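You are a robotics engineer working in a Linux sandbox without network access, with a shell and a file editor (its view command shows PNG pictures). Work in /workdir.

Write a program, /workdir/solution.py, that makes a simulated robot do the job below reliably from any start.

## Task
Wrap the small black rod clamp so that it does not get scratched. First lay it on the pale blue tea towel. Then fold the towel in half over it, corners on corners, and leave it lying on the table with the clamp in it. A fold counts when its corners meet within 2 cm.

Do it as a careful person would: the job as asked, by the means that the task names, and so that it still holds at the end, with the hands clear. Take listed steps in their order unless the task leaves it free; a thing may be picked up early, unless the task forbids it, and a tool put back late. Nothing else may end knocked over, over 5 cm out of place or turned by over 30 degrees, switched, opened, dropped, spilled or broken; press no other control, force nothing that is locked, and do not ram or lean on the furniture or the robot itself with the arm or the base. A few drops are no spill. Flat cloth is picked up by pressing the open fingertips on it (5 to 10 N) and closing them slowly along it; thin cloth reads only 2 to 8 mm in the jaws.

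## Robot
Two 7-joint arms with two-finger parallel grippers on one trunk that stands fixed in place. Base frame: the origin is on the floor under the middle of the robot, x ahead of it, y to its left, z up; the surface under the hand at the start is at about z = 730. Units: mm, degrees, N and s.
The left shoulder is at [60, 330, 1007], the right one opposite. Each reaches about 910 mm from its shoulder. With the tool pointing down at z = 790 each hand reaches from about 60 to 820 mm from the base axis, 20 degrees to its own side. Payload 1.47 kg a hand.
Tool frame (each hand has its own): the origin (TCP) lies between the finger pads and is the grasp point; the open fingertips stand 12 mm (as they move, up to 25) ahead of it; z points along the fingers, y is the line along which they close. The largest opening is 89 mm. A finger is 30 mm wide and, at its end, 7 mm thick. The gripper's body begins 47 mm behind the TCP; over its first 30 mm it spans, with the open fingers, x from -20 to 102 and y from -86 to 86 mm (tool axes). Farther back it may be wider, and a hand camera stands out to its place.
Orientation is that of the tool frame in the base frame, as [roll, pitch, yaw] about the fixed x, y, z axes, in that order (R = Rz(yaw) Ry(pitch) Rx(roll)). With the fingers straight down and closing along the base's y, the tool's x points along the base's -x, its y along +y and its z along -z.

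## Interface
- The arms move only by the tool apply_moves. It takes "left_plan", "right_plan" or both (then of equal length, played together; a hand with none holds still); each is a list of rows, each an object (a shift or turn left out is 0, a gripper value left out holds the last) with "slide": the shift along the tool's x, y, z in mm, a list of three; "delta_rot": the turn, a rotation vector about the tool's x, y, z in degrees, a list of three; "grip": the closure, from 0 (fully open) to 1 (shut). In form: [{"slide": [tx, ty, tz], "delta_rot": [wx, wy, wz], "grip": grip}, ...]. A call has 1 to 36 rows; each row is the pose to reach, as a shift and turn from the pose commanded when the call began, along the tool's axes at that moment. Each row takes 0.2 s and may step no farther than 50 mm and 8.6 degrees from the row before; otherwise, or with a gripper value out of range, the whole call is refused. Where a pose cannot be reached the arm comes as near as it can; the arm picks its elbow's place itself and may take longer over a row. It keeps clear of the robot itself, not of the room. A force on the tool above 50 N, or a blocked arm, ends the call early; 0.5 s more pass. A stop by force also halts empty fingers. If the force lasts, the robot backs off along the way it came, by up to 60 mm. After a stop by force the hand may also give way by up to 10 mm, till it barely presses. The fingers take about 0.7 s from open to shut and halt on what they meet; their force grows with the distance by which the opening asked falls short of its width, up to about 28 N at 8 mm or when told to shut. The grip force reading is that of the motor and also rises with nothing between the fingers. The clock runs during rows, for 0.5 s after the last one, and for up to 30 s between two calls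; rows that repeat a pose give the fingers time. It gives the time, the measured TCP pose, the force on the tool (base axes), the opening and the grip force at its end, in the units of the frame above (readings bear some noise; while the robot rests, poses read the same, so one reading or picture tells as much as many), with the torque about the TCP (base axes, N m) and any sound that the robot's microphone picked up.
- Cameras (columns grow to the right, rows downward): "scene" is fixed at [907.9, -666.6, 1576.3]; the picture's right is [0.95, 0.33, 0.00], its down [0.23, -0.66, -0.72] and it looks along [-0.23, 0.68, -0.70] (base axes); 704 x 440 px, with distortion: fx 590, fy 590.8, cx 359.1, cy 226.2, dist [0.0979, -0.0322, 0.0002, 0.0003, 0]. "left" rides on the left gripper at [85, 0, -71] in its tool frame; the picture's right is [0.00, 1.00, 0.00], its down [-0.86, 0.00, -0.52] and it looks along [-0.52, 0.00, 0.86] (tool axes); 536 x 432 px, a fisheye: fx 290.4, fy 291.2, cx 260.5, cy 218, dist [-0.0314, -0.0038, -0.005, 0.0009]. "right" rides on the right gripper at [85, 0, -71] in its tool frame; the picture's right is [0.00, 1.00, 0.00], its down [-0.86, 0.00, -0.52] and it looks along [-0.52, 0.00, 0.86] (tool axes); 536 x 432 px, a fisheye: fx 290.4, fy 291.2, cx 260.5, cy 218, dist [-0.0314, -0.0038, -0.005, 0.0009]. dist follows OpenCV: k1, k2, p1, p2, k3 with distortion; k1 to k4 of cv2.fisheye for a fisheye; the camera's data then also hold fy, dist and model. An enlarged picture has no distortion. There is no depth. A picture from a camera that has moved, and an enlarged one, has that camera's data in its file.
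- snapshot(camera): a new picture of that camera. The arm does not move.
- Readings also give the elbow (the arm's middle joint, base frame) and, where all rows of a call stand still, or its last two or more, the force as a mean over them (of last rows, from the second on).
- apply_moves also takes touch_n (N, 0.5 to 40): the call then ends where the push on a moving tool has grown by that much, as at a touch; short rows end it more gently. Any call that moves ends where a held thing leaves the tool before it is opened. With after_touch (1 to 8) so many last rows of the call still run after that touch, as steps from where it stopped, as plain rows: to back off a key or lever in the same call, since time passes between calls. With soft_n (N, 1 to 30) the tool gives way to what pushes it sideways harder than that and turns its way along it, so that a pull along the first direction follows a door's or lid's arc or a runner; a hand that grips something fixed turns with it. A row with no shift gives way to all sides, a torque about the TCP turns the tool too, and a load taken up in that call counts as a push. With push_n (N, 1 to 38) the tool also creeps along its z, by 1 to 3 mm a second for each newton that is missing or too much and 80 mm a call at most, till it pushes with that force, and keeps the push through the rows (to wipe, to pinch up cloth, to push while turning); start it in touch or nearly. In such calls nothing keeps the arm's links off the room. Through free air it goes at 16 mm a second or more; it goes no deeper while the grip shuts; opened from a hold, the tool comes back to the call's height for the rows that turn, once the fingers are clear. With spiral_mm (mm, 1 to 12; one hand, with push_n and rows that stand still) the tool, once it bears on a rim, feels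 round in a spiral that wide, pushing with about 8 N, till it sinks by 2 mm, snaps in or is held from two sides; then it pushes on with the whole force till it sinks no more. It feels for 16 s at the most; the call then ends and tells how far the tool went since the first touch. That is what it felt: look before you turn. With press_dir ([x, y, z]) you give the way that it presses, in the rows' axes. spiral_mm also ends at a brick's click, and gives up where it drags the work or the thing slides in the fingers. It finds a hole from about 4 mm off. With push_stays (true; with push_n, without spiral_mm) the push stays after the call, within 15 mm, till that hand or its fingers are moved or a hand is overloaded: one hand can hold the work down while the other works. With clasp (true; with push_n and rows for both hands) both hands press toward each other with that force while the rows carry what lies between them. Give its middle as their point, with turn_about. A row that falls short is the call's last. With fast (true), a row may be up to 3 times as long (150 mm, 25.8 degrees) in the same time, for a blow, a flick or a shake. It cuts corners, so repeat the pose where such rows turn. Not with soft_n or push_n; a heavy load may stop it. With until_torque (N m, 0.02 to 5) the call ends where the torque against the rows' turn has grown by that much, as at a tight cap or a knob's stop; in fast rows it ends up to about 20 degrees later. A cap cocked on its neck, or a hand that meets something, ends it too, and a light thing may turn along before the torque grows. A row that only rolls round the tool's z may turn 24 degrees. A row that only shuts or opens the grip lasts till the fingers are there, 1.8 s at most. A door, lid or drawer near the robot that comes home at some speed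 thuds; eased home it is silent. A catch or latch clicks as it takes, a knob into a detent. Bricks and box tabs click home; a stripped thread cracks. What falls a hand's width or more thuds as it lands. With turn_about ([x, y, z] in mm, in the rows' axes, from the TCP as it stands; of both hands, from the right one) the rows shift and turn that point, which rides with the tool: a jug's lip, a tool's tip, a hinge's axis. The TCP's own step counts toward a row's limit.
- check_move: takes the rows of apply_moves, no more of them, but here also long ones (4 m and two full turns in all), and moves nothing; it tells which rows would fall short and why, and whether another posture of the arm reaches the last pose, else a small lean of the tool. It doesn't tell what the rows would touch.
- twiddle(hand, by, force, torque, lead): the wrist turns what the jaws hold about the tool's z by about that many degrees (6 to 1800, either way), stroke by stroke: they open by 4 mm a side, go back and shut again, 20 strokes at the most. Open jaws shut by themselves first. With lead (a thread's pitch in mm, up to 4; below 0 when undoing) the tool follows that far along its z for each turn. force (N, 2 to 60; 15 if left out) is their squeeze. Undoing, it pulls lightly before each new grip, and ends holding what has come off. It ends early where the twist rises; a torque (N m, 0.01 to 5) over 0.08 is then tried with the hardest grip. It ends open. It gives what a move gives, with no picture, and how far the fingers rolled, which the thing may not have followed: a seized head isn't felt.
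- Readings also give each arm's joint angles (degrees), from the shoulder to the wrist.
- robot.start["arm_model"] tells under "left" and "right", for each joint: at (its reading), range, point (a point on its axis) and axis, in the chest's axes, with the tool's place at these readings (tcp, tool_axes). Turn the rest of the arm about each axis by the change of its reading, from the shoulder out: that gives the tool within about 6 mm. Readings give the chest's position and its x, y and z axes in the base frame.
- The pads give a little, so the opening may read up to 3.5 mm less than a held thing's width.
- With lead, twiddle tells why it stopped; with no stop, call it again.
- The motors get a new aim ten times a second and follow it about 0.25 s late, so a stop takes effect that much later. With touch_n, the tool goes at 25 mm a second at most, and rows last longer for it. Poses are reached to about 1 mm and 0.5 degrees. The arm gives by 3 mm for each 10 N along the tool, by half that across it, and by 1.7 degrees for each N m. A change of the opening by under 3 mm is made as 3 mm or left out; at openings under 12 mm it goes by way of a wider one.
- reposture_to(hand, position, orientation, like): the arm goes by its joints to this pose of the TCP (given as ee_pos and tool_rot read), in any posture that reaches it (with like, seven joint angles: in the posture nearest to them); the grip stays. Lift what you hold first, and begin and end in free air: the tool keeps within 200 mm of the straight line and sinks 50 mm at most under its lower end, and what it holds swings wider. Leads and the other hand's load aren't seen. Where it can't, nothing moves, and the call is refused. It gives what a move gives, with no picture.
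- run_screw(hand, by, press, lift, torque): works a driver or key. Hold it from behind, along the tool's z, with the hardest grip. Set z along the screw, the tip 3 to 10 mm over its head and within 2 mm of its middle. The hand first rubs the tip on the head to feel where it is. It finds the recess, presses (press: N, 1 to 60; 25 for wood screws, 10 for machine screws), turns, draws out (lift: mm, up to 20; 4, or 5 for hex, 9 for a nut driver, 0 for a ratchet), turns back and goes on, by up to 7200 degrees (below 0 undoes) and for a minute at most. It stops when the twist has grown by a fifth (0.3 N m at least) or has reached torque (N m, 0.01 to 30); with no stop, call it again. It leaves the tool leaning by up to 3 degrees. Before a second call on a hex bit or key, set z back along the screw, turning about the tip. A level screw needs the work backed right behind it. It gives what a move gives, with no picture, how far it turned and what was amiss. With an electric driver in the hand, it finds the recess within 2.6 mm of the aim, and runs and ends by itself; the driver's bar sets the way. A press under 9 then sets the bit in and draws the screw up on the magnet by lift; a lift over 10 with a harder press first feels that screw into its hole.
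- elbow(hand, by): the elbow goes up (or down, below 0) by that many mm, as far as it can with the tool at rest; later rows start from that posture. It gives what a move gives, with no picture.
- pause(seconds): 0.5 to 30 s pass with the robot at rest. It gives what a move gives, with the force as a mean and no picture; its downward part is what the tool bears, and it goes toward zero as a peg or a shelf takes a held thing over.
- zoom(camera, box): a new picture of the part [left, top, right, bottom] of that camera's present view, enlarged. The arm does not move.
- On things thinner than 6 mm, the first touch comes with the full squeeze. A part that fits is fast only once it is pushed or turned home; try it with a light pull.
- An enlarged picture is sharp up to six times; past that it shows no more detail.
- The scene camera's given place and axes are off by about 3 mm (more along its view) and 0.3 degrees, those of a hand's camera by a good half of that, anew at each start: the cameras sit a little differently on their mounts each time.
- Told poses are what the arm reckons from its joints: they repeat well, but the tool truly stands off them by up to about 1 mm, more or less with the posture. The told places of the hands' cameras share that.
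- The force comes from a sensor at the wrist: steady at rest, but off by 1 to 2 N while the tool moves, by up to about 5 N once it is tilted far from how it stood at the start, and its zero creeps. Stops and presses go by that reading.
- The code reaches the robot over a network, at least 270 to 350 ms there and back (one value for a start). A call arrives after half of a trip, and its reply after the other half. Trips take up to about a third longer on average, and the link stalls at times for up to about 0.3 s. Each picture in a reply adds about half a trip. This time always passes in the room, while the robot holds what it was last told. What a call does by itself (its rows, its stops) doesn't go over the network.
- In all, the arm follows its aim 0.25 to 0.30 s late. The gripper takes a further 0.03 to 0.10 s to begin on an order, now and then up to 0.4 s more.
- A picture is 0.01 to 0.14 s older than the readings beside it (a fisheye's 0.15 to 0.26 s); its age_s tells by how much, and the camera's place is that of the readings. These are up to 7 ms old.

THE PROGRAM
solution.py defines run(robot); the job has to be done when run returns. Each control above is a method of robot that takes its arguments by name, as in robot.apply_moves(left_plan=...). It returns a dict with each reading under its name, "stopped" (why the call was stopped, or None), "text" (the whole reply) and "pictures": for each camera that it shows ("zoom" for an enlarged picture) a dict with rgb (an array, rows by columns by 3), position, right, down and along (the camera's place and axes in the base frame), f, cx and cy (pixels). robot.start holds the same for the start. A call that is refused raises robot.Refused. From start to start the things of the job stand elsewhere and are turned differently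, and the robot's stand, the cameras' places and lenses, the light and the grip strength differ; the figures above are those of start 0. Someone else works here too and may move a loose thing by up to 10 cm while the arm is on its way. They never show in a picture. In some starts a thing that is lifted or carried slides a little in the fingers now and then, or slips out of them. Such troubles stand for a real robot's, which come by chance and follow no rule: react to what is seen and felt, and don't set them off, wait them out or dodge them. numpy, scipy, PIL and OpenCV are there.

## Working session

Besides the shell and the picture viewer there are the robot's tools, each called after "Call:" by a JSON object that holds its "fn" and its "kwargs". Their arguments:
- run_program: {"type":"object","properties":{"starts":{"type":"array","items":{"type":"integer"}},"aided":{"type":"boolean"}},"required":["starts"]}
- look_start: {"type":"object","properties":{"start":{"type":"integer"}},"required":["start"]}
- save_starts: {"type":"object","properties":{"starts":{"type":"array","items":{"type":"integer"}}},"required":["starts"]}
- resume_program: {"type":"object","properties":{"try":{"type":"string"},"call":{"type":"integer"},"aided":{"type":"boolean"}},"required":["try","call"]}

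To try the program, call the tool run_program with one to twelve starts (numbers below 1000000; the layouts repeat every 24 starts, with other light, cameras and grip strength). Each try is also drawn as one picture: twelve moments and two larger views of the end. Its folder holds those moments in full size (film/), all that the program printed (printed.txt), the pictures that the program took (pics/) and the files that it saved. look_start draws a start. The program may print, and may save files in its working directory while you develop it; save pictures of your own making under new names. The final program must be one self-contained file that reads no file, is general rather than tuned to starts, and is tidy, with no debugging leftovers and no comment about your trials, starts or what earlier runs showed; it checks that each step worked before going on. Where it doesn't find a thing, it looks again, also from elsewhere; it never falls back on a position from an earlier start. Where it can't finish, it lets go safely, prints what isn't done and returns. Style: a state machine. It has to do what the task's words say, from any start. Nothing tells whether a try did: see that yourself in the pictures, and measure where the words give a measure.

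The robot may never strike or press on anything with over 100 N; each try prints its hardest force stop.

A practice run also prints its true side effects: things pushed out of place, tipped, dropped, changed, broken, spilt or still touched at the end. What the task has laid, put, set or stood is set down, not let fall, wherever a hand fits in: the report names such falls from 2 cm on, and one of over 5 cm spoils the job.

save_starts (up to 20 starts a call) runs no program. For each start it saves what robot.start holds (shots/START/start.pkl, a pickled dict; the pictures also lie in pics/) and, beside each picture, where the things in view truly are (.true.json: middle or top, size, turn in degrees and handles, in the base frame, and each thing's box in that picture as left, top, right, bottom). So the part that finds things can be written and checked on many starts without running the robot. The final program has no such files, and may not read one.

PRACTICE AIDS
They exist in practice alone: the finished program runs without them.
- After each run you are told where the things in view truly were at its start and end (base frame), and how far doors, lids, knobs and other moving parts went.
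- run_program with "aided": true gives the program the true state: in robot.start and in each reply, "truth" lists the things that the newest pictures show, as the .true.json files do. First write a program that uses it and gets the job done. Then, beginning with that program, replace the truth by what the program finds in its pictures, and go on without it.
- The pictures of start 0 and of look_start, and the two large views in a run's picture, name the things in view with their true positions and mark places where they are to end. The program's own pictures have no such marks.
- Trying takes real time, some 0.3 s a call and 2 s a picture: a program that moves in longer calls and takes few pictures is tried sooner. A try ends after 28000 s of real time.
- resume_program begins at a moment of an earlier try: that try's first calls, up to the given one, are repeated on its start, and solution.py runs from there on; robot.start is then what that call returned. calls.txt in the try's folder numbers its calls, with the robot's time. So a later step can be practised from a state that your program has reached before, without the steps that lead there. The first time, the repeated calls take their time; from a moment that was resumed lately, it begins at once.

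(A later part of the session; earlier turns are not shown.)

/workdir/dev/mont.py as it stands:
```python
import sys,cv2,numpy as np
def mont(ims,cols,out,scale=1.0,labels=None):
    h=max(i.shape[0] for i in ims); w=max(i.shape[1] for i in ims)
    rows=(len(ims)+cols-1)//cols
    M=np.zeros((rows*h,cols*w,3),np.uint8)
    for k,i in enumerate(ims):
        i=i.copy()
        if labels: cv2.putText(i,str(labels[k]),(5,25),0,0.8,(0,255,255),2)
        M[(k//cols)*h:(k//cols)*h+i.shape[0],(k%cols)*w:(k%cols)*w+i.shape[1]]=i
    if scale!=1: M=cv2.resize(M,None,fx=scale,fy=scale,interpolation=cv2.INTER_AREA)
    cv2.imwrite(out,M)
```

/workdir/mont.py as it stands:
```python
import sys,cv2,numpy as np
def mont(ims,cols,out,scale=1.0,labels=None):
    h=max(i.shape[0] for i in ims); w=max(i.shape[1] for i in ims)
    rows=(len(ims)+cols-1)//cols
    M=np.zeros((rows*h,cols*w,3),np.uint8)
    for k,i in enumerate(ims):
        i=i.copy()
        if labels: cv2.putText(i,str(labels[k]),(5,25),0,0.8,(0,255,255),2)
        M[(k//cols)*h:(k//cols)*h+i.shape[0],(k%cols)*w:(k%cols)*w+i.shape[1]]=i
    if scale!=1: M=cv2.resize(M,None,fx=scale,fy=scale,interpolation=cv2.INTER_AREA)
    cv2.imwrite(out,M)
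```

```bash
cd /workdir && cat dev/e10.py && cat dev/show.py && ls runs | tail -20
```

```text
DEF=dict(vb=2,order=('left','right'),pinu=24,film=0,cu=55,t0=43,t1=-32,iu=(8,8),d=(20,6),W=(48,48),low=6,short=(30,33),arc=40,push=7,ow=60,lift=45,wd=(0.6,0.8),spread=0,iron=48,hold=0,iron_n=2,iru=18,irv=68)
LIKE={'left':[0,35,50,138,-95,50,130],'right':[-60,40,75,145,-115,35,100]}
def place_clamp(A,robot,goal,gy):
    h='left'
    A.go({'left':([430,330,1020],-160,0),'right':([430,-330,1020],160,0)},tag='out')
    for k in HANDS: A.note(robot.reposture_to(hand=k,position=[430,330*SIDE[k],1020],orientation=[180,0,0],like=[-40,10,45,125,-10,70,0]),'home')
    def find():
        A.corners(); k=A.thing('rod clamp')
        if not k: A.truth=robot.snapshot(camera='left')['truth']; k=A.thing('rod clamp')
        return k[0]
    for tries in range(6):
        k=find(); p=np.array(k['centre'])
        a=az(h,p); y=a+(k['yaw']-a+90)%180-90
        lean=next(l for l in (0,5,10,15,20,25) if max(stretch(h,np.r_[q[:2],830],rot(yy,l)) for q,yy in((p,y),(goal,gy)))<635)
        off=-rot(y,lean).apply([0,0,1])*[20,20,0]
        A.go({h:(np.r_[p[:2],880],y,lean)},grip=0.45,tag='over clamp')
        if np.linalg.norm(find()['centre']-p)>3: continue
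        A.go({h:(np.r_[p[:2],759+lean*.25]+off,y,lean)},tag='at clamp')
        A.play({h:[(*A.pose(h),1.0)]*2},'grip')
        if A.last['left_grip_width']<20 or A.shift({h:UP*25},step=8,tag='lift')['stopped']: A.shift({h:UP*100},grip=0.45); continue
        y=gy; g=goal-rot(y,lean).apply([0,0,1])*[20,20,0]
        if A.go({h:(np.r_[g[:2],790],y,lean)},step=20,tag='over goal')['stopped']: A.shift({h:UP*100},grip=0.45); continue
        A.go({h:(np.r_[g[:2],750],y,lean)},step=4,touch_n=4,tag='touch')
        A.play({h:[(*A.pose(h),0.55)]*2},'open')
        A.go({h:(np.r_[g[:2],840],y,lean)},tag='up'); return
def run(robot):
    A=Arms(robot)
    V=dict(DEF,**VAR[start_id(robot)]); print(VAR[start_id(robot)])
    P2=lambda k:dict(zip(HANDS,V[k]))
    def hands(tag):
        for h in HANDS:
            pic=robot.snapshot(camera=h)['pictures'][h]; save(tag+h[0],pic); pickle.dump(pic,open(tag+h[0]+'.pkl','wb'))
    C=A.corners(robot.start); c=C.mean(0)
    u=(C[0]+C[3]-C[1]-C[2]); u/=np.linalg.norm(u)
    place_clamp(A,robot,c+u*V['cu'],np.degrees(np.arctan2(u[1],u[0]))-90)
    C=A.corners(); c=C.mean(0); N={'left':C[1],'right':C[2]}
    u=(C[0]+C[3]-C[1]-C[2]); u/=np.linalg.norm(u); v=np.array([-u[1],u[0],0]); yaw=np.degrees(np.arctan2(u[1],u[0]))
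    B=np.stack([u,v,UP]); S=SIDE
    err=lambda K:str(ints(np.array([K[1]-K[0],K[2]-K[3]])@B.T)).replace(' ','').replace('[[','').replace(']]','').replace('],[','|')
    width=lambda:[A.last[h+'_grip_width'] for h in HANDS]
    W=P2('W'); TIP=np.array([-15,0,24.]); t0=V['t0']; t1=V['t1']
    def tip(h,T=TIP): p,R=A.pose(h); return p+R.apply(T)
    G={h:N[h]+u*P2('iu')[h]-v*S[h]*(P2('d')[h]+W[h]/2) for h in HANDS}
    A.go({h:(G[h]+UP*150+v*S[h]*60,yaw,10) for h in HANDS},about=TIP,tag='above')
    for h in HANDS:
        R=rot(yaw,t0)
        A.note(robot.reposture_to(hand=h,position=(G[h]+UP*130+v*S[h]*30-R.apply(TIP)).tolist(),orientation=R.as_euler('xyz',degrees=True).tolist(),like=LIKE[h]),'posture')
    A.play({h:[(*A.pose(h),1-W[h]/89)] for h in HANDS},'width')
    A.go({h:(G[h]+UP*5,yaw,t0) for h in HANDS},about=TIP,tag='near')
    pd=[float(x) for x in A.pose('left')[1].inv().apply(-UP)]
    A.play({h:[(*A.pose(h),None)]*8 for h in HANDS},push_n=V['push'],press_dir=pd,tag='press')
    A.play({h:[(A.pose(h)[0]-v*S[h]*W[h]/2*s,A.pose(h)[1],1-W[h]/89*(1-s)) for s in list(np.linspace(0,1,13)[1:])+[1,1]] for h in HANDS},push_n=V['push'],press_dir=pd,tag='close')
    w0=width(); hands('a')
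    A.shift({h:UP*20 for h in HANDS},step=7,tag='lift')
    A.go({h:(tip(h)+UP*(V['lift']-20),yaw,0) for h in HANDS},about=TIP,tag='pitch')
    K=A.corners()
    if min(width())<0.3: print('lost',w0,width()); return
    span=np.linalg.norm(tip('left')-tip('right'))+V['spread']
    relz=731+V['low']+30*np.sin(np.radians(-t1))
    off=(P2('d')['right']+W['right']-P2('d')['left']-W['left'])/2+V['vb']
    def ends(K):
        mid=(K[0]+K[3])/2; w=K[0]-K[3]; w/=np.linalg.norm(w)
        return {h:np.r_[(mid+w*(S[h]*span/2+off)-u*(P2('short')[h]+P2('iu')[h]-7))[:2],relz] for h in HANDS}
    E=ends(K); R1=rot(yaw,t1)
    drag=next(d for d in range(0,300,5) if max(stretch(h,E[h]-u*(d-5)-R1.apply(TIP),R1) for h in HANDS)<635)
    A.go({h:(tip(h)-u*drag,yaw,-10) for h in HANDS},step=12,about=TIP,tag='drag')
    K1=A.corners(); log('drag',drag,'far moved',ints((K1-K)[[0,3]]@B.T),width(),K1)
    E=ends(K1); P0={h:tip(h) for h in HANDS}
    ways={h:[] for h in HANDS}
    for s in np.linspace(0,1,25)[1:]:
        for h in HANDS:
            p=P0[h]+(E[h]-P0[h])*s+UP*V['arc']*np.sin(np.pi*s); R=rot(yaw,-10+(t1+10)*min(1,s*3))
            ways[h].append((p-R.apply(TIP),R,None))
    def film(tag):
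        if V['film']:
            cam=robot.start['pictures']['scene']['position']; q=(K1[0] if cam[1]>0 else K1[3])-u*110+UP*40
            zoom_at(A,q,60000/np.linalg.norm(q-cam),tag)
    if V['film']:
        for i in range(0,24,4): A.play({h:ways[h][i:i+4] for h in HANDS},'carry'); film('f%d'%(i//4))
    else: A.play(ways,'carry')
    K=A.corners(); print(width(),end=' '); hands('b'); log('corners',K); pass
    A.play({h:[(A.pose(h)[0]+v*S[h]*w/2*0.7,A.pose(h)[1],1-w/89) for w in np.linspace(12,V['ow'],6)] for h in HANDS},'open'); film('f6')
    A.go({h:(A.pose(h)[0]+(u*V['wd'][0]+UP*V['wd'][1])*45,yaw,-15) for h in HANDS},step=8,tag='leave'); film('f7')
    K=A.corners(); print('fold',err(K),end=' ')
    P={'left':K[0]-u*V['iru']-v*V['irv'],'right':K[3]-u*V['iru']+v*V['irv']}
    PAD=np.array([0,0,25.]); lean={h:-S[h]*10 for h in HANDS}
    def at(P,z,**kw): A.go({h:(P[h]+UP*z,yaw,0,lean[h]) for h in P},about=PAD,**kw)
    def land(P):
        at({h:P[h]-u*45 for h in P},60); at({h:P[h]-u*45 for h in P},11); at(P,8,step=8)
    def press(h,n,**kw): A.play({h:[(*A.pose(h),None)]*8},push_n=n,tag='press',**kw)
    at(P,90,grip=1); hands('d')
    first,second=V['order']
    pin=(K[0]+K[3])/2-u*V['pinu']+v*S[second]*30
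    land({first:P[first],second:pin})
    press(second,8,push_stays=True); press(first,V['iron_n'])
    A.shift({first:v*S[first]*V['iron']},step=3,push_n=V['iron_n'],tag='iron')
    print('one',err(A.corners()),end=' ')
    press(first,8,push_stays=True)
    A.shift({second:UP*50}); K=A.corners(); P={'left':K[0]-u*V['iru']-v*V['irv'],'right':K[3]-u*V['iru']+v*V['irv']}
    land({second:P[second]}); press(second,V['iron_n'])
    A.shift({second:v*S[second]*V['iron']},step=3,push_n=V['iron_n'],tag='iron')
    print('two',err(A.corners()),end=' ')
    A.shift({second:UP*20},step=7); A.shift({h:UP*70 for h in HANDS},step=15)
    K=A.corners(); c2=(K[0]+K[3])/2-u*60; hands('e')
    A.go({'left':([450,350,1000],0,0),'right':(c2+[-70,0,230],yaw,25)},grip=0,tag='away')
    pic=robot.zoom(camera='right',box=[70,40,450,340])['pictures']['zoom']; pickle.dump(pic,open('end.pkl','wb'))
    cv2.imwrite('end.png',ortho(pic,c2,u,180,0.6)[100:500,:,::-1])
    K=A.corners(); print('END',err(K),'slid',ints((K-K1)[0]@v)); log('corners',K)
import sys,glob,re
from mont import *
run=sys.argv[1]; names=sys.argv[2].split(','); cols=int(sys.argv[3]); sc=float(sys.argv[4])
ds=sorted(glob.glob(f'runs/{run}_start*'),key=lambda d:int(d.split('start')[-1]))
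if len(sys.argv)>5: ds=[f'runs/{run}_start{k}' for k in sys.argv[5].split(',')]
ims=[];lab=[]
for d in ds:
    for n in names:
        f=glob.glob(f'{d}/{n}.png')
        im=cv2.imread(sorted(f)[-1]) if f else None
        ims.append(im if im is not None else np.zeros((9,9,3),np.uint8)); lab.append(d.split('start')[-1]+' '+n)
mont(ims,cols,'v/a.png',sc,lab)
015_start0
015_start12
015_start14
015_start17
015_start2
015_start3
015_start4
015_start6
016_start6
017_start0
017_start4
017_start6
018_start0
018_start12
018_start14
018_start17
018_start2
018_start3
018_start6
018_start7
```

```bash
cd /workdir && python3 dev/show.py 018 end 4 0.75 && cat dev/e8.py | sed -n 60,110p
```

```text
    drag=next(d for d in range(0,300,5) if max(stretch(h,E[h]-u*(d-15)-R1.apply(TIP),R1) for h in HANDS)<635)
    A.go({h:(tip(h)-u*drag,yaw,-10) for h in HANDS},step=12,about=TIP,tag='drag')
    K1=side('z1'); log('drag',drag,'far moved',ints((K1-K)[[0,3]]@B.T),width(),K1)
    E=ends(K1); P0={h:tip(h) for h in HANDS}
    ways={h:[] for h in HANDS}
    for s in np.linspace(0,1,25)[1:]:
        for h in HANDS:
            p=P0[h]+(E[h]-P0[h])*s+UP*V['arc']*np.sin(np.pi*s); R=rot(yaw,-10+(t1+10)*min(1,s*3))
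            ways[h].append((p-R.apply(TIP),R,None))
    A.play(ways,'carry')
    K=side('z2'); print('drag',drag,width(),'held',err(K)); hands('b')
    if V['ratchet']:
        MID=np.array([0,0,14.])
        A.play({h:[(*A.pose(h),1-V['ratchet']/89)] for h in HANDS},'loosen')
        A.go({h:(tip(h,MID),yaw,15) for h in HANDS},about=MID,tag='rewind')
        A.play({h:[(*A.pose(h),1)] for h in HANDS},'regrip')
        A.go({h:(tip(h,MID)+u*12,yaw,-30) for h in HANDS},about=MID,tag='again')
        print('ratchet',width(),err(A.corners()))
    A.play({h:[(A.pose(h)[0]+v*S[h]*w/2*0.7,A.pose(h)[1],1-w/89) for w in np.linspace(12,V['ow'],6)] for h in HANDS},'open')
    K=A.corners(); e0=err(K); hands('c')
    A.go({h:(A.pose(h)[0]+(u*V['wd'][0]+UP*V['wd'][1])*45,yaw,-15) for h in HANDS},step=8,tag='leave')
    K=A.corners(); print('opened',e0,'FOLD',err(K))
    P={'left':K[0]-u*18-v*72,'right':K[3]-u*18+v*72}
    back=u*45*V['sweep']
    A.go({h:(P[h]+UP*110,yaw,0) for h in HANDS},grip=1); hands('d')
    A.go({h:(P[h]-back+UP*90,yaw,0) for h in HANDS})
    A.go({h:(P[h]-back+UP*36,yaw,0) for h in HANDS})
    A.go({h:(P[h]+UP*33,yaw,0) for h in HANDS},step=8); e0=err(A.corners())
    A.play({h:[(*A.pose(h),None)]*10 for h in HANDS},push_n=3,tag='press')
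    A.shift({h:v*S[h]*57 for h in HANDS},step=3,push_n=3,tag='iron')
    A.shift({h:UP*80 for h in HANDS},step=15)
    K=A.corners(); c2=(K[0]+K[3])/2-u*60
    A.go({'left':([450,350,1000],0,0),'right':(c2+[-70,0,230],yaw,25)},grip=0,tag='away')
    pic=robot.zoom(camera='right',box=[70,40,450,340])['pictures']['zoom']; pickle.dump(pic,open('end.pkl','wb'))
    cv2.imwrite('end.png',ortho(pic,c2,u,180,0.6)[100:500,:,::-1])
    K=A.corners(); print('swept',e0,'RESULT',err(K),'bottom',ints((K-K1)[[0,3]]@B.T))
```

View /workdir/v/a.png

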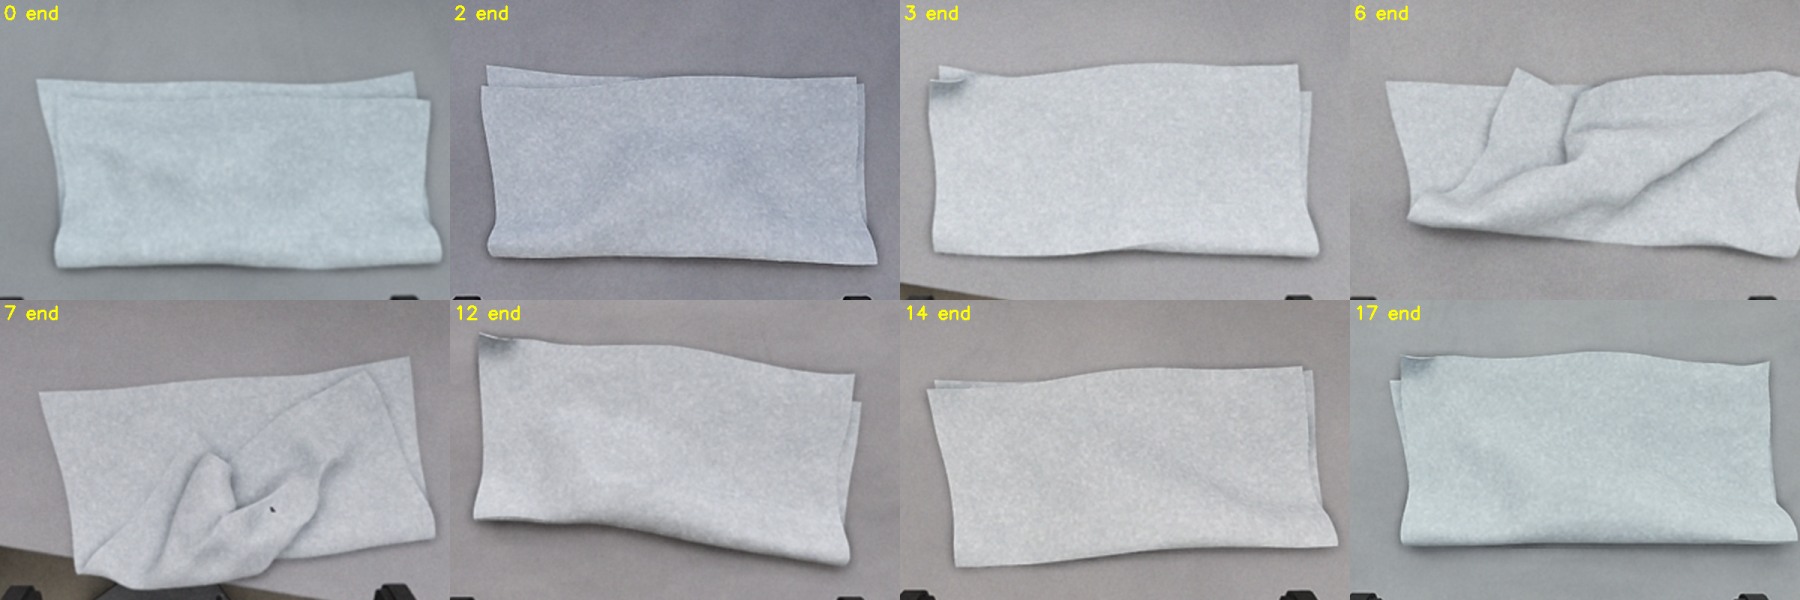

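```bash
cd /workdir && for r in 004 005 006 007 008 009 010 011 012 013 014 015 017 018; do echo "== $r"; for d in $(ls -d runs/${r}_start* | sort -t t -k3 -n); do echo "$(basename $d | cut -d_ -f2): $(cat $d/printed.txt | tr '\n' ' ' | sed 's/  */ /g' | cut -c1-230)"; done; done 2>&1 | cut -c1-240 | sed -n 1,110p
```

```text
== 004
start3: [{'name': 'rod clamp', 'centre': [763.0, 228.0, 742.0], 'size': [50.0, 24.0, 24.0], 'yaw': 135.0, 'tilt': 0, 'foot_top_z': [730.0, 754.0]}, {'name': 'tea towel', 'centre': [649.0, -1.0, 731.0], 'corners': [[525.0, -172.0, 731.0], 
== 005
start2: variant (0, 0, 15, 35, 60) towel {'centre': [549.0, -51.0, 731.0], 'top_z': 733.0, 'own_corners': [[678.0, 129.0, 731.0], [380.0, 79.0, 731.0], [425.0, -222.0, 731.0], [723.0, -171.0, 731.0]], 'lies_open': 1.0} 1 above t 1.6 stop 
start6: variant (45, -45, 22, 22, 44) towel {'centre': [549.0, -1.0, 731.0], 'top_z': 733.0, 'own_corners': [[678.0, 179.0, 731.0], [380.0, 129.0, 731.0], [425.0, -172.0, 731.0], [723.0, -121.0, 731.0]], 'lies_open': 1.0} 1 above t 1.8 st
start7: variant (90, 90, 25, 16, 40) towel {'centre': [649.0, -1.0, 731.0], 'top_z': 733.0, 'own_corners': [[778.0, 179.0, 731.0], [480.0, 129.0, 731.0], [525.0, -172.0, 731.0], [823.0, -121.0, 731.0]], 'lies_open': 1.0} 1 above t 2.6 sto
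start9: variant (90, 90, 3, 16, 50) towel {'centre': [599.0, -1.0, 731.0], 'top_z': 733.0, 'own_corners': [[728.0, 179.0, 731.0], [430.0, 129.0, 731.0], [475.0, -172.0, 731.0], [773.0, -121.0, 731.0]], 'lies_open': 1.0} 1 above t 1.8 stop
start12: variant (-45, 45, 28, 28, 50) towel {'centre': [599.0, -51.0, 731.0], 'top_z': 733.0, 'own_corners': [[728.0, 129.0, 731.0], [430.0, 79.0, 731.0], [475.0, -222.0, 731.0], [773.0, -171.0, 731.0]], 'lies_open': 1.0} 1 above t 2.1 st
start13: variant (90, 90, 12, 16, 40) towel {'centre': [599.0, -51.0, 731.0], 'top_z': 733.0, 'own_corners': [[728.0, 129.0, 731.0], [430.0, 79.0, 731.0], [475.0, -222.0, 731.0], [773.0, -171.0, 731.0]], 'lies_open': 1.0} 1 above t 1.6 sto
== 006
start0: variant {} pinched [2.9, 2.9] moved [[-5, 1, 0], [-2, -45, -1], [3, 42, 0], [-10, 0, 0]] lifted [2.9, 2.9] None [[0.2, -0.5, -0.4], [-0.4, 0.2, -0.4]] carried [2.9, 2.9] None [[-2, -39, 7], [-6, 55, 1]] RESULT [[-6, -18, 4], [-7, 
start4: variant {'iu': 0} pinched [2.1, 2.7] moved [[-15, 3, 0], [13, -47, 0], [3, 41, 0], [-9, 2, 0]] lifted [2.1, 2.7] None [[0.1, -0.1, 0.0], [-0.8, -0.5, -0.3]] carried [2.1, 2.7] None [[-3, -44, 12], [-16, 43, 3]] RESULT [[-8, -47, 1
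start6: variant {'W': 36} pinched [8.7, 2.0] moved [[-9, 0, 0], [10, -26, 0], [6, 35, -1], [-14, -1, 0]] lifted [2.5, 2.0] None [[0.0, -0.1, -0.2], [0.4, 0.0, -0.3]] carried [2.5, 2.0] None [[7, -43, 3], [-12, 31, 3]] RESULT [[-2, -26, 9]
start9: variant {'W': 60} pinched [2.9, 2.9] moved [[-23, 4, 0], [-13, -53, 0], [-8, 54, -1], [-18, 3, 0]] lifted [2.9, 2.9] None [[-0.2, -0.3, -0.1], [-0.2, -0.5, -0.1]] carried [2.9, 2.9] None [[-35, -60, 1], [-9, 51, 3]] RESULT [[-32, 
start14: variant {'d': 18} pinched [2.4, 2.4] moved [[-7, 1, 0], [2, -47, 0], [1, 48, 0], [-8, -1, 0]] lifted [2.4, 2.4] None [[0.1, 0.0, 0.3], [-0.3, 0.1, -0.1]] carried [2.4, 2.4] None [[-8, -52, 3], [-9, 62, 1]] RESULT [[-21, -50, 3], [
start17: variant {'W': 28} pinched [0.0, 0.0] moved [[-1, 0, 0], [2, -11, 0], [3, 8, 0], [-2, -1, 0]] lifted [0.0, 0.0] stopped in row 3 (left hand): the held thing left the tool; the commanded pose is now the measured one [[0.2, 0.1, -0.2
== 007
start2: variant {'rev': 1} pinched [2.0, 2.8] moved [[-5, -8, 0], [1, -40, -1], [-5, 29, 0], [-28, -7, 0]] lifted [2.0, 2.8] tension 2.2 span 226 3 carried [2.0, 2.4] None [[-12, -27, 9], [-25, 17, 3]] RESULT [[-15, -8, 5], [-23, 8, 29]] 
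start4: variant {} pinched [2.1, 1.2] moved [[-6, -2, 0], [0, -40, -1], [2, 39, -1], [-16, -2, 0]] lifted [2.1, 1.2] tension 1.8 span 231 4 carried [2.1, 0.0] stopped in row 24 (right hand): the held thing left the tool; the commanded pos
start6: variant {'p0': 45, 'p1': 90, 'iu': 12, 'iv': 12, 'W': 32, 'fix': 0} pinched [0.0, 2.0] moved [[-8, 3, 0], [-3, -10, 0], [3, 1, 10], [-10, 3, 0]] lost [0.0, 2.0] 
start18: variant {'p0': 45, 'p1': 45, 'iu': 10, 'iv': 10, 'W': 36, 'fix': 0} pinched [0.0, 2.7] moved [[-8, 3, 0], [-2, -9, -1], [4, 2, 11], [-11, 3, 0]] lost [0.0, 2.3] 
start20: variant {'p0': -45, 'p1': -90, 'iu': 12, 'iv': 12, 'W': 50, 'fix': 1} pinched [2.4, 2.0] moved [[-2, -1, 0], [29, -30, 2], [30, 29, 0], [-3, -1, 0]] lifted [2.4, 2.0] tension 3.3 span 243 0 carried [2.4, 2.0] None [[-26, -29, 12],
start21: variant {'p0': 20, 'p1': 60, 'iu': 0, 'iv': 18, 'W': 38, 'fix': 1} pinched [0.0, 0.0] moved [[1, -1, 0], [0, 0, 0], [0, 6, 0], [-4, -1, 0]] lost [0.0, 0.0] 
start26: variant {'rev': 1, 'iu': -9} pinched [1.5, 1.2] moved [[-6, 0, 0], [1, -39, -1], [2, 41, -1], [-12, -1, 0]] lifted [1.5, 0.3] tension -0.0 span 256 9 carried [1.5, 0.3] None [[-84, 36, 8], [-163, 218, 0]] RESULT [[-61, 36, 2], [-1
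start28: variant {'p0': -45, 'p1': -45, 'iu': 18, 'iv': 18, 'W': 40, 'fix': 1} pinched [2.5, 0.4] moved [[-4, 0, 0], [28, -29, -1], [29, 29, -1], [-6, -1, 0]] lifted [2.5, 0.4] tension 0.1 span 278 9 carried [2.5, 0.4] None [[-152, 87, 4],
start30: variant {'p0': 45, 'p1': 135, 'iu': 12, 'iv': 12, 'W': 32, 'fix': 0} pinched [0.0, 2.3] moved [[-8, 3, 0], [-1, -4, -1], [8, 6, 15], [-10, 3, 0]] lost [0.0, 2.0] 
== 008
start2: variant {} contact [[8, -32, -1], [9, 32, -1]] [[0.08, -0.03, 0.0], [0.09, 0.07, 0.03]] pinched [2.8, 2.4] moved [[-19, 6, 0], [8, -40, 0], [0, 55, 0], [-13, 5, 0]] lifted [2.8, 2.4] tension 1.9 span 218 6 carried [2.8, 2.8] None 
start4: variant {'t1': -15, 'drag': 60} contact [[8, -30, 0], [8, 30, -1]] [[0.15, 0.07, 0.05], [0.26, -0.04, 0.03]] pinched [2.4, 5.7] moved [[-14, 0, 0], [1, -47, -1], [2, 51, 3], [-19, -1, 0]] lifted [2.4, 3.3] tension 3.2 span 196 0 c
start6: variant {'t0': 42, 't1': -15, 'drag': 70, 'relz': 25} contact [[8, -30, 0], [9, 30, -1]] [[0.0, -0.04, 0.01], [-0.19, 0.16, -0.09]] pinched [2.0, 2.0] moved [[-13, 1, 0], [9, -40, 0], [5, 54, -1], [-13, 0, 0]] lifted [2.0, 2.5] te
start18: variant {'t1': -15, 'drag': 70, 'ten': 0} contact [[8, -31, -1], [7, 30, 0]] [[0.0, -0.07, -0.05], [-0.12, 0.26, -0.04]] pinched [1.9, 2.7] moved [[-14, 6, 0], [2, -50, -1], [6, 53, -1], [-14, 5, 0]] lifted [1.9, 2.7] tension -0.2
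start26: variant {'relz': 30} contact [[8, -29, 0], [8, 30, 0]] [[0.01, 0.01, 0.02], [0.04, 0.04, 0.05]] pinched [3.3, 2.7] moved [[-11, -1, 0], [2, -46, -1], [2, 53, 0], [-15, -1, 0]] lifted [2.1, 2.1] tension 1.6 span 209 3 carried [2.1,
start28: variant {'t1': -25, 'drag': 100} contact [[8, -30, 0], [8, 29, -1]] [[0.03, 0.05, 0.02], [0.0, -0.02, -0.02]] pinched [2.5, 2.5] moved [[-13, 1, 0], [2, -48, -1], [2, 53, 0], [-15, 1, 0]] lifted [2.5, 2.5] tension 1.6 span 199 1 c
== 009
start28: start [[-11, -32, 22], [10, 20, 19]] bottom [[0, 0, 0], [0, 0, 0]] pressed [[-6, -34, 20], [10, 20, 19]] bottom [[1, 0, 0], [0, 0, 0]] [541. 23.9 757.2] [-0.5, 0.3, 3.3] dragged [[-5, -34, 19], [6, 20, 23]] bottom [[1, 25, 0], [5,
== 010
start28: start [[-11, -32, 22], [10, 20, 19]] bottom [[0, 0, 0], [0, 0, 0]] [[0.0, 0.2, 0.1], [-0.3, 0.1, -0.1]] pressed [[-6, -48, 19], [12, 18, 15]] bottom [[4, -5, 0], [1, 0, 0]] [[-0.4, 0.5, 2.7], [0.3, 0.3, 2.3]] dragged [[-2, -24, 15
== 011
start0: variant {} STOP touch stopped in row 6 (left hand): the force on the tool changed by as much as was asked; the commanded pose now lies on the row's line, as far along as the tool got contact [[8, -31, 0], [8, 29, 0]] pinched [2.3,
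start2: variant {} contact [[9, -32, -2], [7, 30, -2]] pinched [2.8, 0.0] moved [[-3, 13, 0], [1, -41, 0], [10, 4, 0], [10, 12, 0]] lost [2.4, 0.0] 
start3: variant {'t1': -30} STOP lift stopped in row 3 (left hand): the held thing left the tool; the commanded pose is now the measured one contact [[8, -30, -1], [8, 31, -1]] pinched [2.4, 2.4] moved [[-3, -16, 0], [8, -53, 0], [-7, 54,
start4: variant {'t0': 58} contact [[8, -31, 0], [8, 29, 0]] pinched [2.1, 2.4] moved [[-18, 6, 0], [0, -50, 0], [6, 52, -1], [-12, 5, 0]] STOP lift stopped in row 4 (left hand): the held thing left the tool; the commanded pose is now the
start6: variant {'t0': 42} STOP touch stopped in row 4 (left hand): the force on the tool changed by as much as was asked; the commanded pose now lies on the row's line, as far along as the tool got contact [[8, -31, 0], [8, 30, -1]] pinc
start12: variant {'low': 16} STOP touch stopped in row 6 (left hand): the force on the tool changed by as much as was asked; the commanded pose now lies on the row's line, as far along as the tool got contact [[9, -29, 0], [7, 30, 0]] pinc
== 012
start0: {'ratchet': 14} STOP touch stopped in row 10 (left hand): the force on the tool changed by as much as was asked; the commanded pose now lies on the row's line, as far along as the tool got SHORT lift [5, 4] [340, 252] drag 175 [2.
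start2: {} STOP touch stopped in row 10 (left hand): the force on the tool changed by as much as was asked; the commanded pose now lies on the row's line, as far along as the tool got SHORT lift [5, 4] [311, 209] drag 130 [2.4, 2.4] held 
start3: {} STOP touch stopped in row 10 (left hand): the force on the tool changed by as much as was asked; the commanded pose now lies on the row's line, as far along as the tool got SHORT lift [4, 4] [338, 316] drag 240 [2.4, 2.9] held 
start4: {'arc': 100} STOP touch stopped in row 11 (left hand): the force on the tool changed by as much as was asked; the commanded pose now lies on the row's line, as far along as the tool got drag 135 [2.7, 2.7] held [[-47,-67,19],[-29,
start6: {'t1': -45, 'low': 10} STOP touch stopped in row 9 (left hand): the force on the tool changed by as much as was asked; the commanded pose now lies on the row's line, as far along as the tool got SHORT lift [4, 4] [269, 234] drag 1
start12: {'low': 20} SHORT at clamp [4] [436] SHORT grip [4] [435] STOP touch stopped in row 10 (left hand): the force on the tool changed by as much as was asked; the commanded pose now lies on the row's line, as far along as the tool got
start14: {'spread': -15} STOP touch stopped in row 9 (left hand): the force on the tool changed by as much as was asked; the commanded pose now lies on the row's line, as far along as the tool got SHORT lift [3, 4] [338, 251] drag 180 [1.9
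start17: {'ow': 25, 'wd': (0.9, 0.4)} STOP touch stopped in row 10 (left hand): the force on the tool changed by as much as was asked; the commanded pose now lies on the row's line, as far along as the tool got SHORT lift [4, 4] [338, 251]
== 013
start3: start [[-13,-24,19],[19,30,16]] bot [[0,0],[0,0]] pressed [[-20,-24,26],[21,33,4]] bot [[0,0],[1,0]] 15 [[-16,-21,28],[13,16,14]] bot [[-3,2],[2,0]] 30 [[-5,-4,9],[8,7,12]] bot [[-4,-9],[0,-10]] left [[-5,-2,1],[8,7,12]] bot [[-2,
== 014
start0: {'d': (36, 6)} [2.3, 2.3] held -78,-89,21|-51,48,27 fold -83,-97,27|-8,9,12 iron -71,-129,9|-28,-46,2 END -73,-128,7|-30,-47,4 slid 7 
start2: {'hold': 25} [2.4, 2.4] held -37,-33,19|-49,55,26 fold -9,-39,20|-1,25,8 iron -2,-5,1|-2,0,5 END 0,-12,12|-2,-3,3 slid -16 
start3: {'iu': (16, 16)} [2.9, 2.0] held -79,-35,26|-54,57,35 fold -100,-38,16|-66,27,17 iron -78,-22,3|-58,-1,19 END -80,-22,3|-58,9,28 slid -11 
start4: {'d': (0, 0), 'W': (54, 54)} STOP over goal stopped in row 6 (left hand): the held thing left the tool; the comman [2.1, 2.7] held -46,-45,23|-44,56,26 fold -14,-37,26|-1,50,18 iron -13,4,1|23,9,11 END -10,-4,14|22,10,7 slid -2 
start6: {'d': (14, 14), 'W': (44, 44)} [2.5, 2.5] held -79,-52,21|-64,51,22 fold -77,-72,17|-26,25,39 iron 18,-53,22|28,-24,0 END 20,-46,0|15,-35,0 slid -2 
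start12: {'iu': (2, 2)} lost [0.0, 4.0] [0.0, 2.0] 
start14: {'d': (20, 20)} [2.9, 2.4] held -73,-65,24|-61,72,21 fold -3,-32,9|0,35,17 iron 4,-2,3|9,1,11 END 4,-6,0|7,-3,2 slid -8 
start17: {'iron': 30} [2.0, 2.9] held -43,-33,10|-47,53,26 fold -5,-39,17|-65,4,17 iron 25,-44,31|-23,14,36 END 29,-36,16|4,-12,0 slid -1 
== 015
start0: {'spread': 0} [2.9, 2.3] held -63,-66,22|-67,59,27 pull [11, 13] fold -3,-44,2|12,42,14 iron -2,-9,3|24,1,1 END -2,-8,2|22,1,0 slid -7 
start2: {} [2.8, 2.8] held -66,-64,23|-60,72,25 pull [15, 3] fold 2,-43,12|-5,29,16 iron 1,-11,2|-4,0,14 END -2,-14,2|-7,-2,15 slid -3 
start3: {'spread': -20} [2.9, 2.4] held -59,-66,25|-64,61,26 pull [11, 12] fold 7,-52,5|-25,84,40 iron 5,-11,2|-11,77,12 END 1,-11,1|-11,77,13 slid 2 
start4: {} [2.7, 2.7] held -58,-65,23|-76,62,29 pull [7, 19] fold 9,-51,7|-6,31,28 iron 3,-14,2|20,-1,5 END 8,-23,0|11,-15,0 slid -2 
start6: {} [2.5, 2.8] held -57,-63,25|-57,55,27 pull [9, 10] fold -14,-40,29|-2,35,19 iron -4,5,8|19,9,5 END -1,-3,7|13,3,1 slid -4 
start12: {'d': (6, 6), 'short': (27, 38)} [2.3, 2.0] held -41,-43,21|-47,59,28 pull [10, 6] fold -8,-42,19|-8,25,10 iron -6,-14,1|-20,-11,6 END -5,-18,11|-18,-8,5 slid 0 
start14: {'d': (26, 26)} [2.4, 2.9] held -33,-44,26|-67,54,35 pull [2, 0] fold -2,-46,13|20,31,4 iron -3,-8,1|12,7,0 END 0,-16,3|5,-4,9 slid -9 
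start17: {'short': (15, 20)} [2.3, 2.0] held -56,-77,27|-29,64,38 pull [19, 10] fold -64,-69,36|0,28,7 iron -21,-22,2|-8,-11,2 END 4,-20,11|-7,-8,0 slid -1 
== 017
start0: {'film': 1, 'spread': 0, 'cu': 60, 'short': (40, 40)} [2.3, 2.3] held -74,-65,23|-69,70,26 pull [13, 8] fold -7,-35,4|-9,14,5 iron -11,-9,1|16,-7,5 END -8,-11,2|15,-6,1 slid -2 
start4: {'film': 1, 'spread': 0, 'cu': 60, 'd': (6, 6), 'short': (40, 40), 'arc': 25} STOP over goal stopped in row 6 (left hand): the held thing left the tool; the comman STOP lift stopped in row 4 (left hand): the held thing left the to
start6: {'film': 1, 'spread': 0, 'd': (6, 6), 'cu': 60, 'short': (40, 40)} [2.5, 2.5] held -51,-37,20|-50,47,27 pull [5, 5] fold -24,-49,28|-6,26,14 iron -14,-10,1|-11,-6,3 END -10,-20,11|-15,-11,5 slid -4 
== 018
start0: {} [2.3, 2.3] fold -18,-47,2|-24,32,26 one -15,-19,1|-14,29,5 two -15,-19,0|-29,-12,10 END -12,-18,2|-25,-9,9 slid 6 
start2: {} [2.8, 2.4] fold -11,-21,2|-9,44,16 one -18,4,2|-9,41,16 two -18,4,2|4,4,1 END -17,3,2|5,7,3 slid 2 
start3: {'d': (6, 6)} SHORT at clamp [13] [616] SHORT grip [13] [615] [2.4, 2.9] fold -12,-24,16|12,37,21 one -25,-12,34|15,37,24 SHORT [10] [490] two -18,-5,27|22,9,1 END -19,-5,27|21,13,3 slid 17 
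start6: {} STOP over goal stopped in row 6 (left hand): the held thing left the tool; the comman [2.8, 2.8] fold 7,-38,1|11,34,16 one 5,-95,0|9,6,1 two 8,-103,0|-1,-38,0 END 11,-104,0|-5,-40,0 slid 43 
start7: {} [2.8, 2.4] fold 4,-39,7|-8,22,12 one 11,-131,1|-20,34,2 two -32,-127,1|-12,37,2 END -32,-127,1|-12,38,2 slid -38 
start12: {'d': (6, 6)} [2.3, 2.0] fold -14,-32,20|20,23,1 one 8,-3,24|25,24,0 two 8,-4,24|19,5,1 END 4,-4,24|21,7,3 slid 8 
start14: {'d': (6, 6)} [2.4, 1.9] fold -9,-34,17|-6,23,16 one -6,4,1|-6,21,12 two -6,4,1|0,4,1 END -10,2,11|2,9,2 slid 4 
start17: {'d': (6, 6)} [2.3, 3.2] fold -15,-28,18|-58,18,26 one 9,-15,27|-58,14,24 two 10,-24,29|-51,17,27 END 12,-18,24|8,-1,7 slid 14 
```

```bash
cd /workdir && for s in 6 7; do echo == $s; awk '/leave/{f=1} f' runs/018_start$s/log.txt | sed 's/\[[-0-9, ]*\] st.*//' | cut -c1-150 | head -34; done; python3 dev/show.py 018 dl,el 4 0.8 6,7
```

```text
== 6
30 leave t 78.6 stop None
      left [572.8, 111.1, 801.7] [10, -15, 0] F [-0.1, -0.5, -0.1] w 59.9 
      right [600.2, -111.5, 802.0] [10, -15, 0] F [-0.6, -0.6, -0.1] w 59.6 
31  t 80.6 stop None
      left [549.6, 87.1, 845.7] [9, 0, -10] F [0.6, -0.3, 0.4] w 0.0 
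      right [574.4, -87.3, 845.0] [9, 0, 10] F [-0.4, -0.7, -0.4] w 0.0 
32  t 83.1 stop None
      left [504.7, 79.6, 816.9] [10, 0, -10] F [0.1, 0.1, -0.3] w 0.0 
      right [516.2, -42.4, 815.8] [9, 0, 10] F [-0.2, -1.0, -0.7] w 0.0 
33  t 84.5 stop None
      left [503.4, 79.2, 765.7] [10, 0, -10] F [0.0, -0.1, 0.1] w 0.0 
      right [516.7, -41.3, 767.3] [9, 0, 10] F [-0.6, -0.6, -0.6] w 0.0 
34  t 86.6 stop None
      left [549.2, 87.7, 763.4] [9, 0, -10] F [0.0, -0.5, 0.1] w 0.0 
      right [561.2, -35.7, 763.0] [10, 0, 10] F [-0.2, 0.0, -0.6] w 0.0 
35 press t 89.2 stop None
      left [548.7, 87.4, 763.5] [9, 0, -10] F [0.0, -0.3, 0.0] w 0.0 
      right [562.1, -32.6, 757.6] [10, 0, 10] F [-0.2, -1.4, 7.5] w 0.0 
36 press t 91.7 stop None
      left [548.8, 85.9, 756.9] [9, 0, -10] F [0.1, -0.2, 0.2] w 0.0 
      right [562.1, -32.6, 757.6] [10, 0, 10] F [-0.2, -1.3, 7.4] w 0.0 
37 iron t 95.8 stop None
      left [541.8, 131.6, 756.6] [9, 0, -10] F [0.0, -1.5, 2.9] w 0.0 
      right [562.1, -32.5, 757.6] [10, 0, 10] F [-0.2, -1.3, 7.0] w 0.0 
38 press t 99.0 stop None
      left [542.5, 131.1, 756.2] [9, 0, -10] F [-1.8, -0.4, 8.2] w 0.0 
      right [562.1, -32.6, 757.6] [10, 0, 10] F [-0.1, -0.9, 7.1] w 0.0 
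39  t 100.3 stop None
      left [542.7, 131.1, 756.2] [9, 0, -10] F [-1.6, -0.4, 7.8] w 0.0 
      right [560.9, -33.2, 802.2] [10, 0, 10] F [-0.2, -0.6, -0.5] w 0.0 
40  t 102.2 stop None
      left [543.0, 131.1, 756.2] [9, 0, -10] F [-0.7, -0.4, 8.3] w 0.0 
      right [527.1, -48.1, 815.0] [9, 0, 10] F [0.0, 0.1, -0.6] w 0.0 
41  t 103.5 stop None
== 7
24 leave t 69.8 stop None
      left [568.2, 108.0, 802.6] [9, -15, 0] F [-0.1, -0.1, -0.4] w 60.3 
      right [602.6, -110.6, 801.9] [10, -15, 0] F [-0.3, 0.5, -0.4] w 59.6 
25  t 72.1 stop None
      left [541.9, 84.1, 845.3] [10, 0, -10] F [0.0, -0.3, 0.1] w 0.0 
      right [576.9, -87.5, 845.0] [10, 0, 10] F [0.9, -0.1, 0.5] w 0.0 
26  t 74.7 stop None
      left [497.6, 77.0, 815.4] [9, 0, -10] F [0.3, 0.2, -0.1] w 0.0 
      right [515.4, -45.1, 815.2] [10, 0, 10] F [0.8, 0.0, -0.1] w 0.0 
27  t 76.0 stop None
      left [496.9, 77.1, 766.5] [9, 0, -10] F [0.1, -0.6, 0.5] w 0.0 
      right [514.6, -43.5, 767.5] [10, 0, 10] F [1.9, -0.1, 1.0] w 0.0 
28  t 78.2 stop None
      left [542.1, 83.7, 763.6] [10, 0, -10] F [0.1, -0.3, 0.1] w 0.0 
      right [558.5, -37.4, 762.8] [9, 0, 10] F [0.7, 0.2, 0.3] w 0.0 
29 press t 80.7 stop None
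      left [541.9, 83.7, 763.8] [10, 0, -10] F [-0.1, -0.1, 0.1] w 0.0 
      right [559.5, -34.5, 756.1] [10, 0, 10] F [-0.1, -1.3, 7.4] w 0.0 
30 press t 83.2 stop None
      left [542.0, 82.9, 757.6] [10, 0, -10] F [0.2, 0.1, 0.4] w 0.0 
      right [559.6, -34.5, 756.1] [9, 0, 10] F [-0.1, -1.1, 7.4] w 0.0 
31 iron t 87.5 stop None
      left [534.3, 128.5, 755.1] [10, 0, -10] F [0.5, -2.0, 2.9] w 0.0 
      right [559.5, -34.5, 756.1] [10, 0, 10] F [0.2, -1.2, 7.4] w 0.0 
32 press t 90.5 stop None
      left [534.3, 128.5, 755.1] [10, 0, -10] F [-1.3, -0.1, 7.5] w 0.0 
      right [559.5, -34.5, 756.2] [10, 0, 10] F [0.1, -1.1, 7.1] w 0.0 
33  t 92.0 stop None
      left [534.3, 128.5, 755.1] [10, 0, -10] F [-1.6, -0.3, 7.9] w 0.0 
      right [558.4, -34.6, 802.0] [9, 0, 10] F [0.8, 0.0, 0.6] w 0.0 
34  t 94.1 stop None
      left [534.3, 128.5, 755.0] [10, 0, -10] F [-2.5, 0.5, 10.1] w 0.0 
      right [534.0, -79.6, 815.4] [10, 0, 10] F [0.8, 0.1, 0.7] w 0.0 
35  t 96.2 stop None
```

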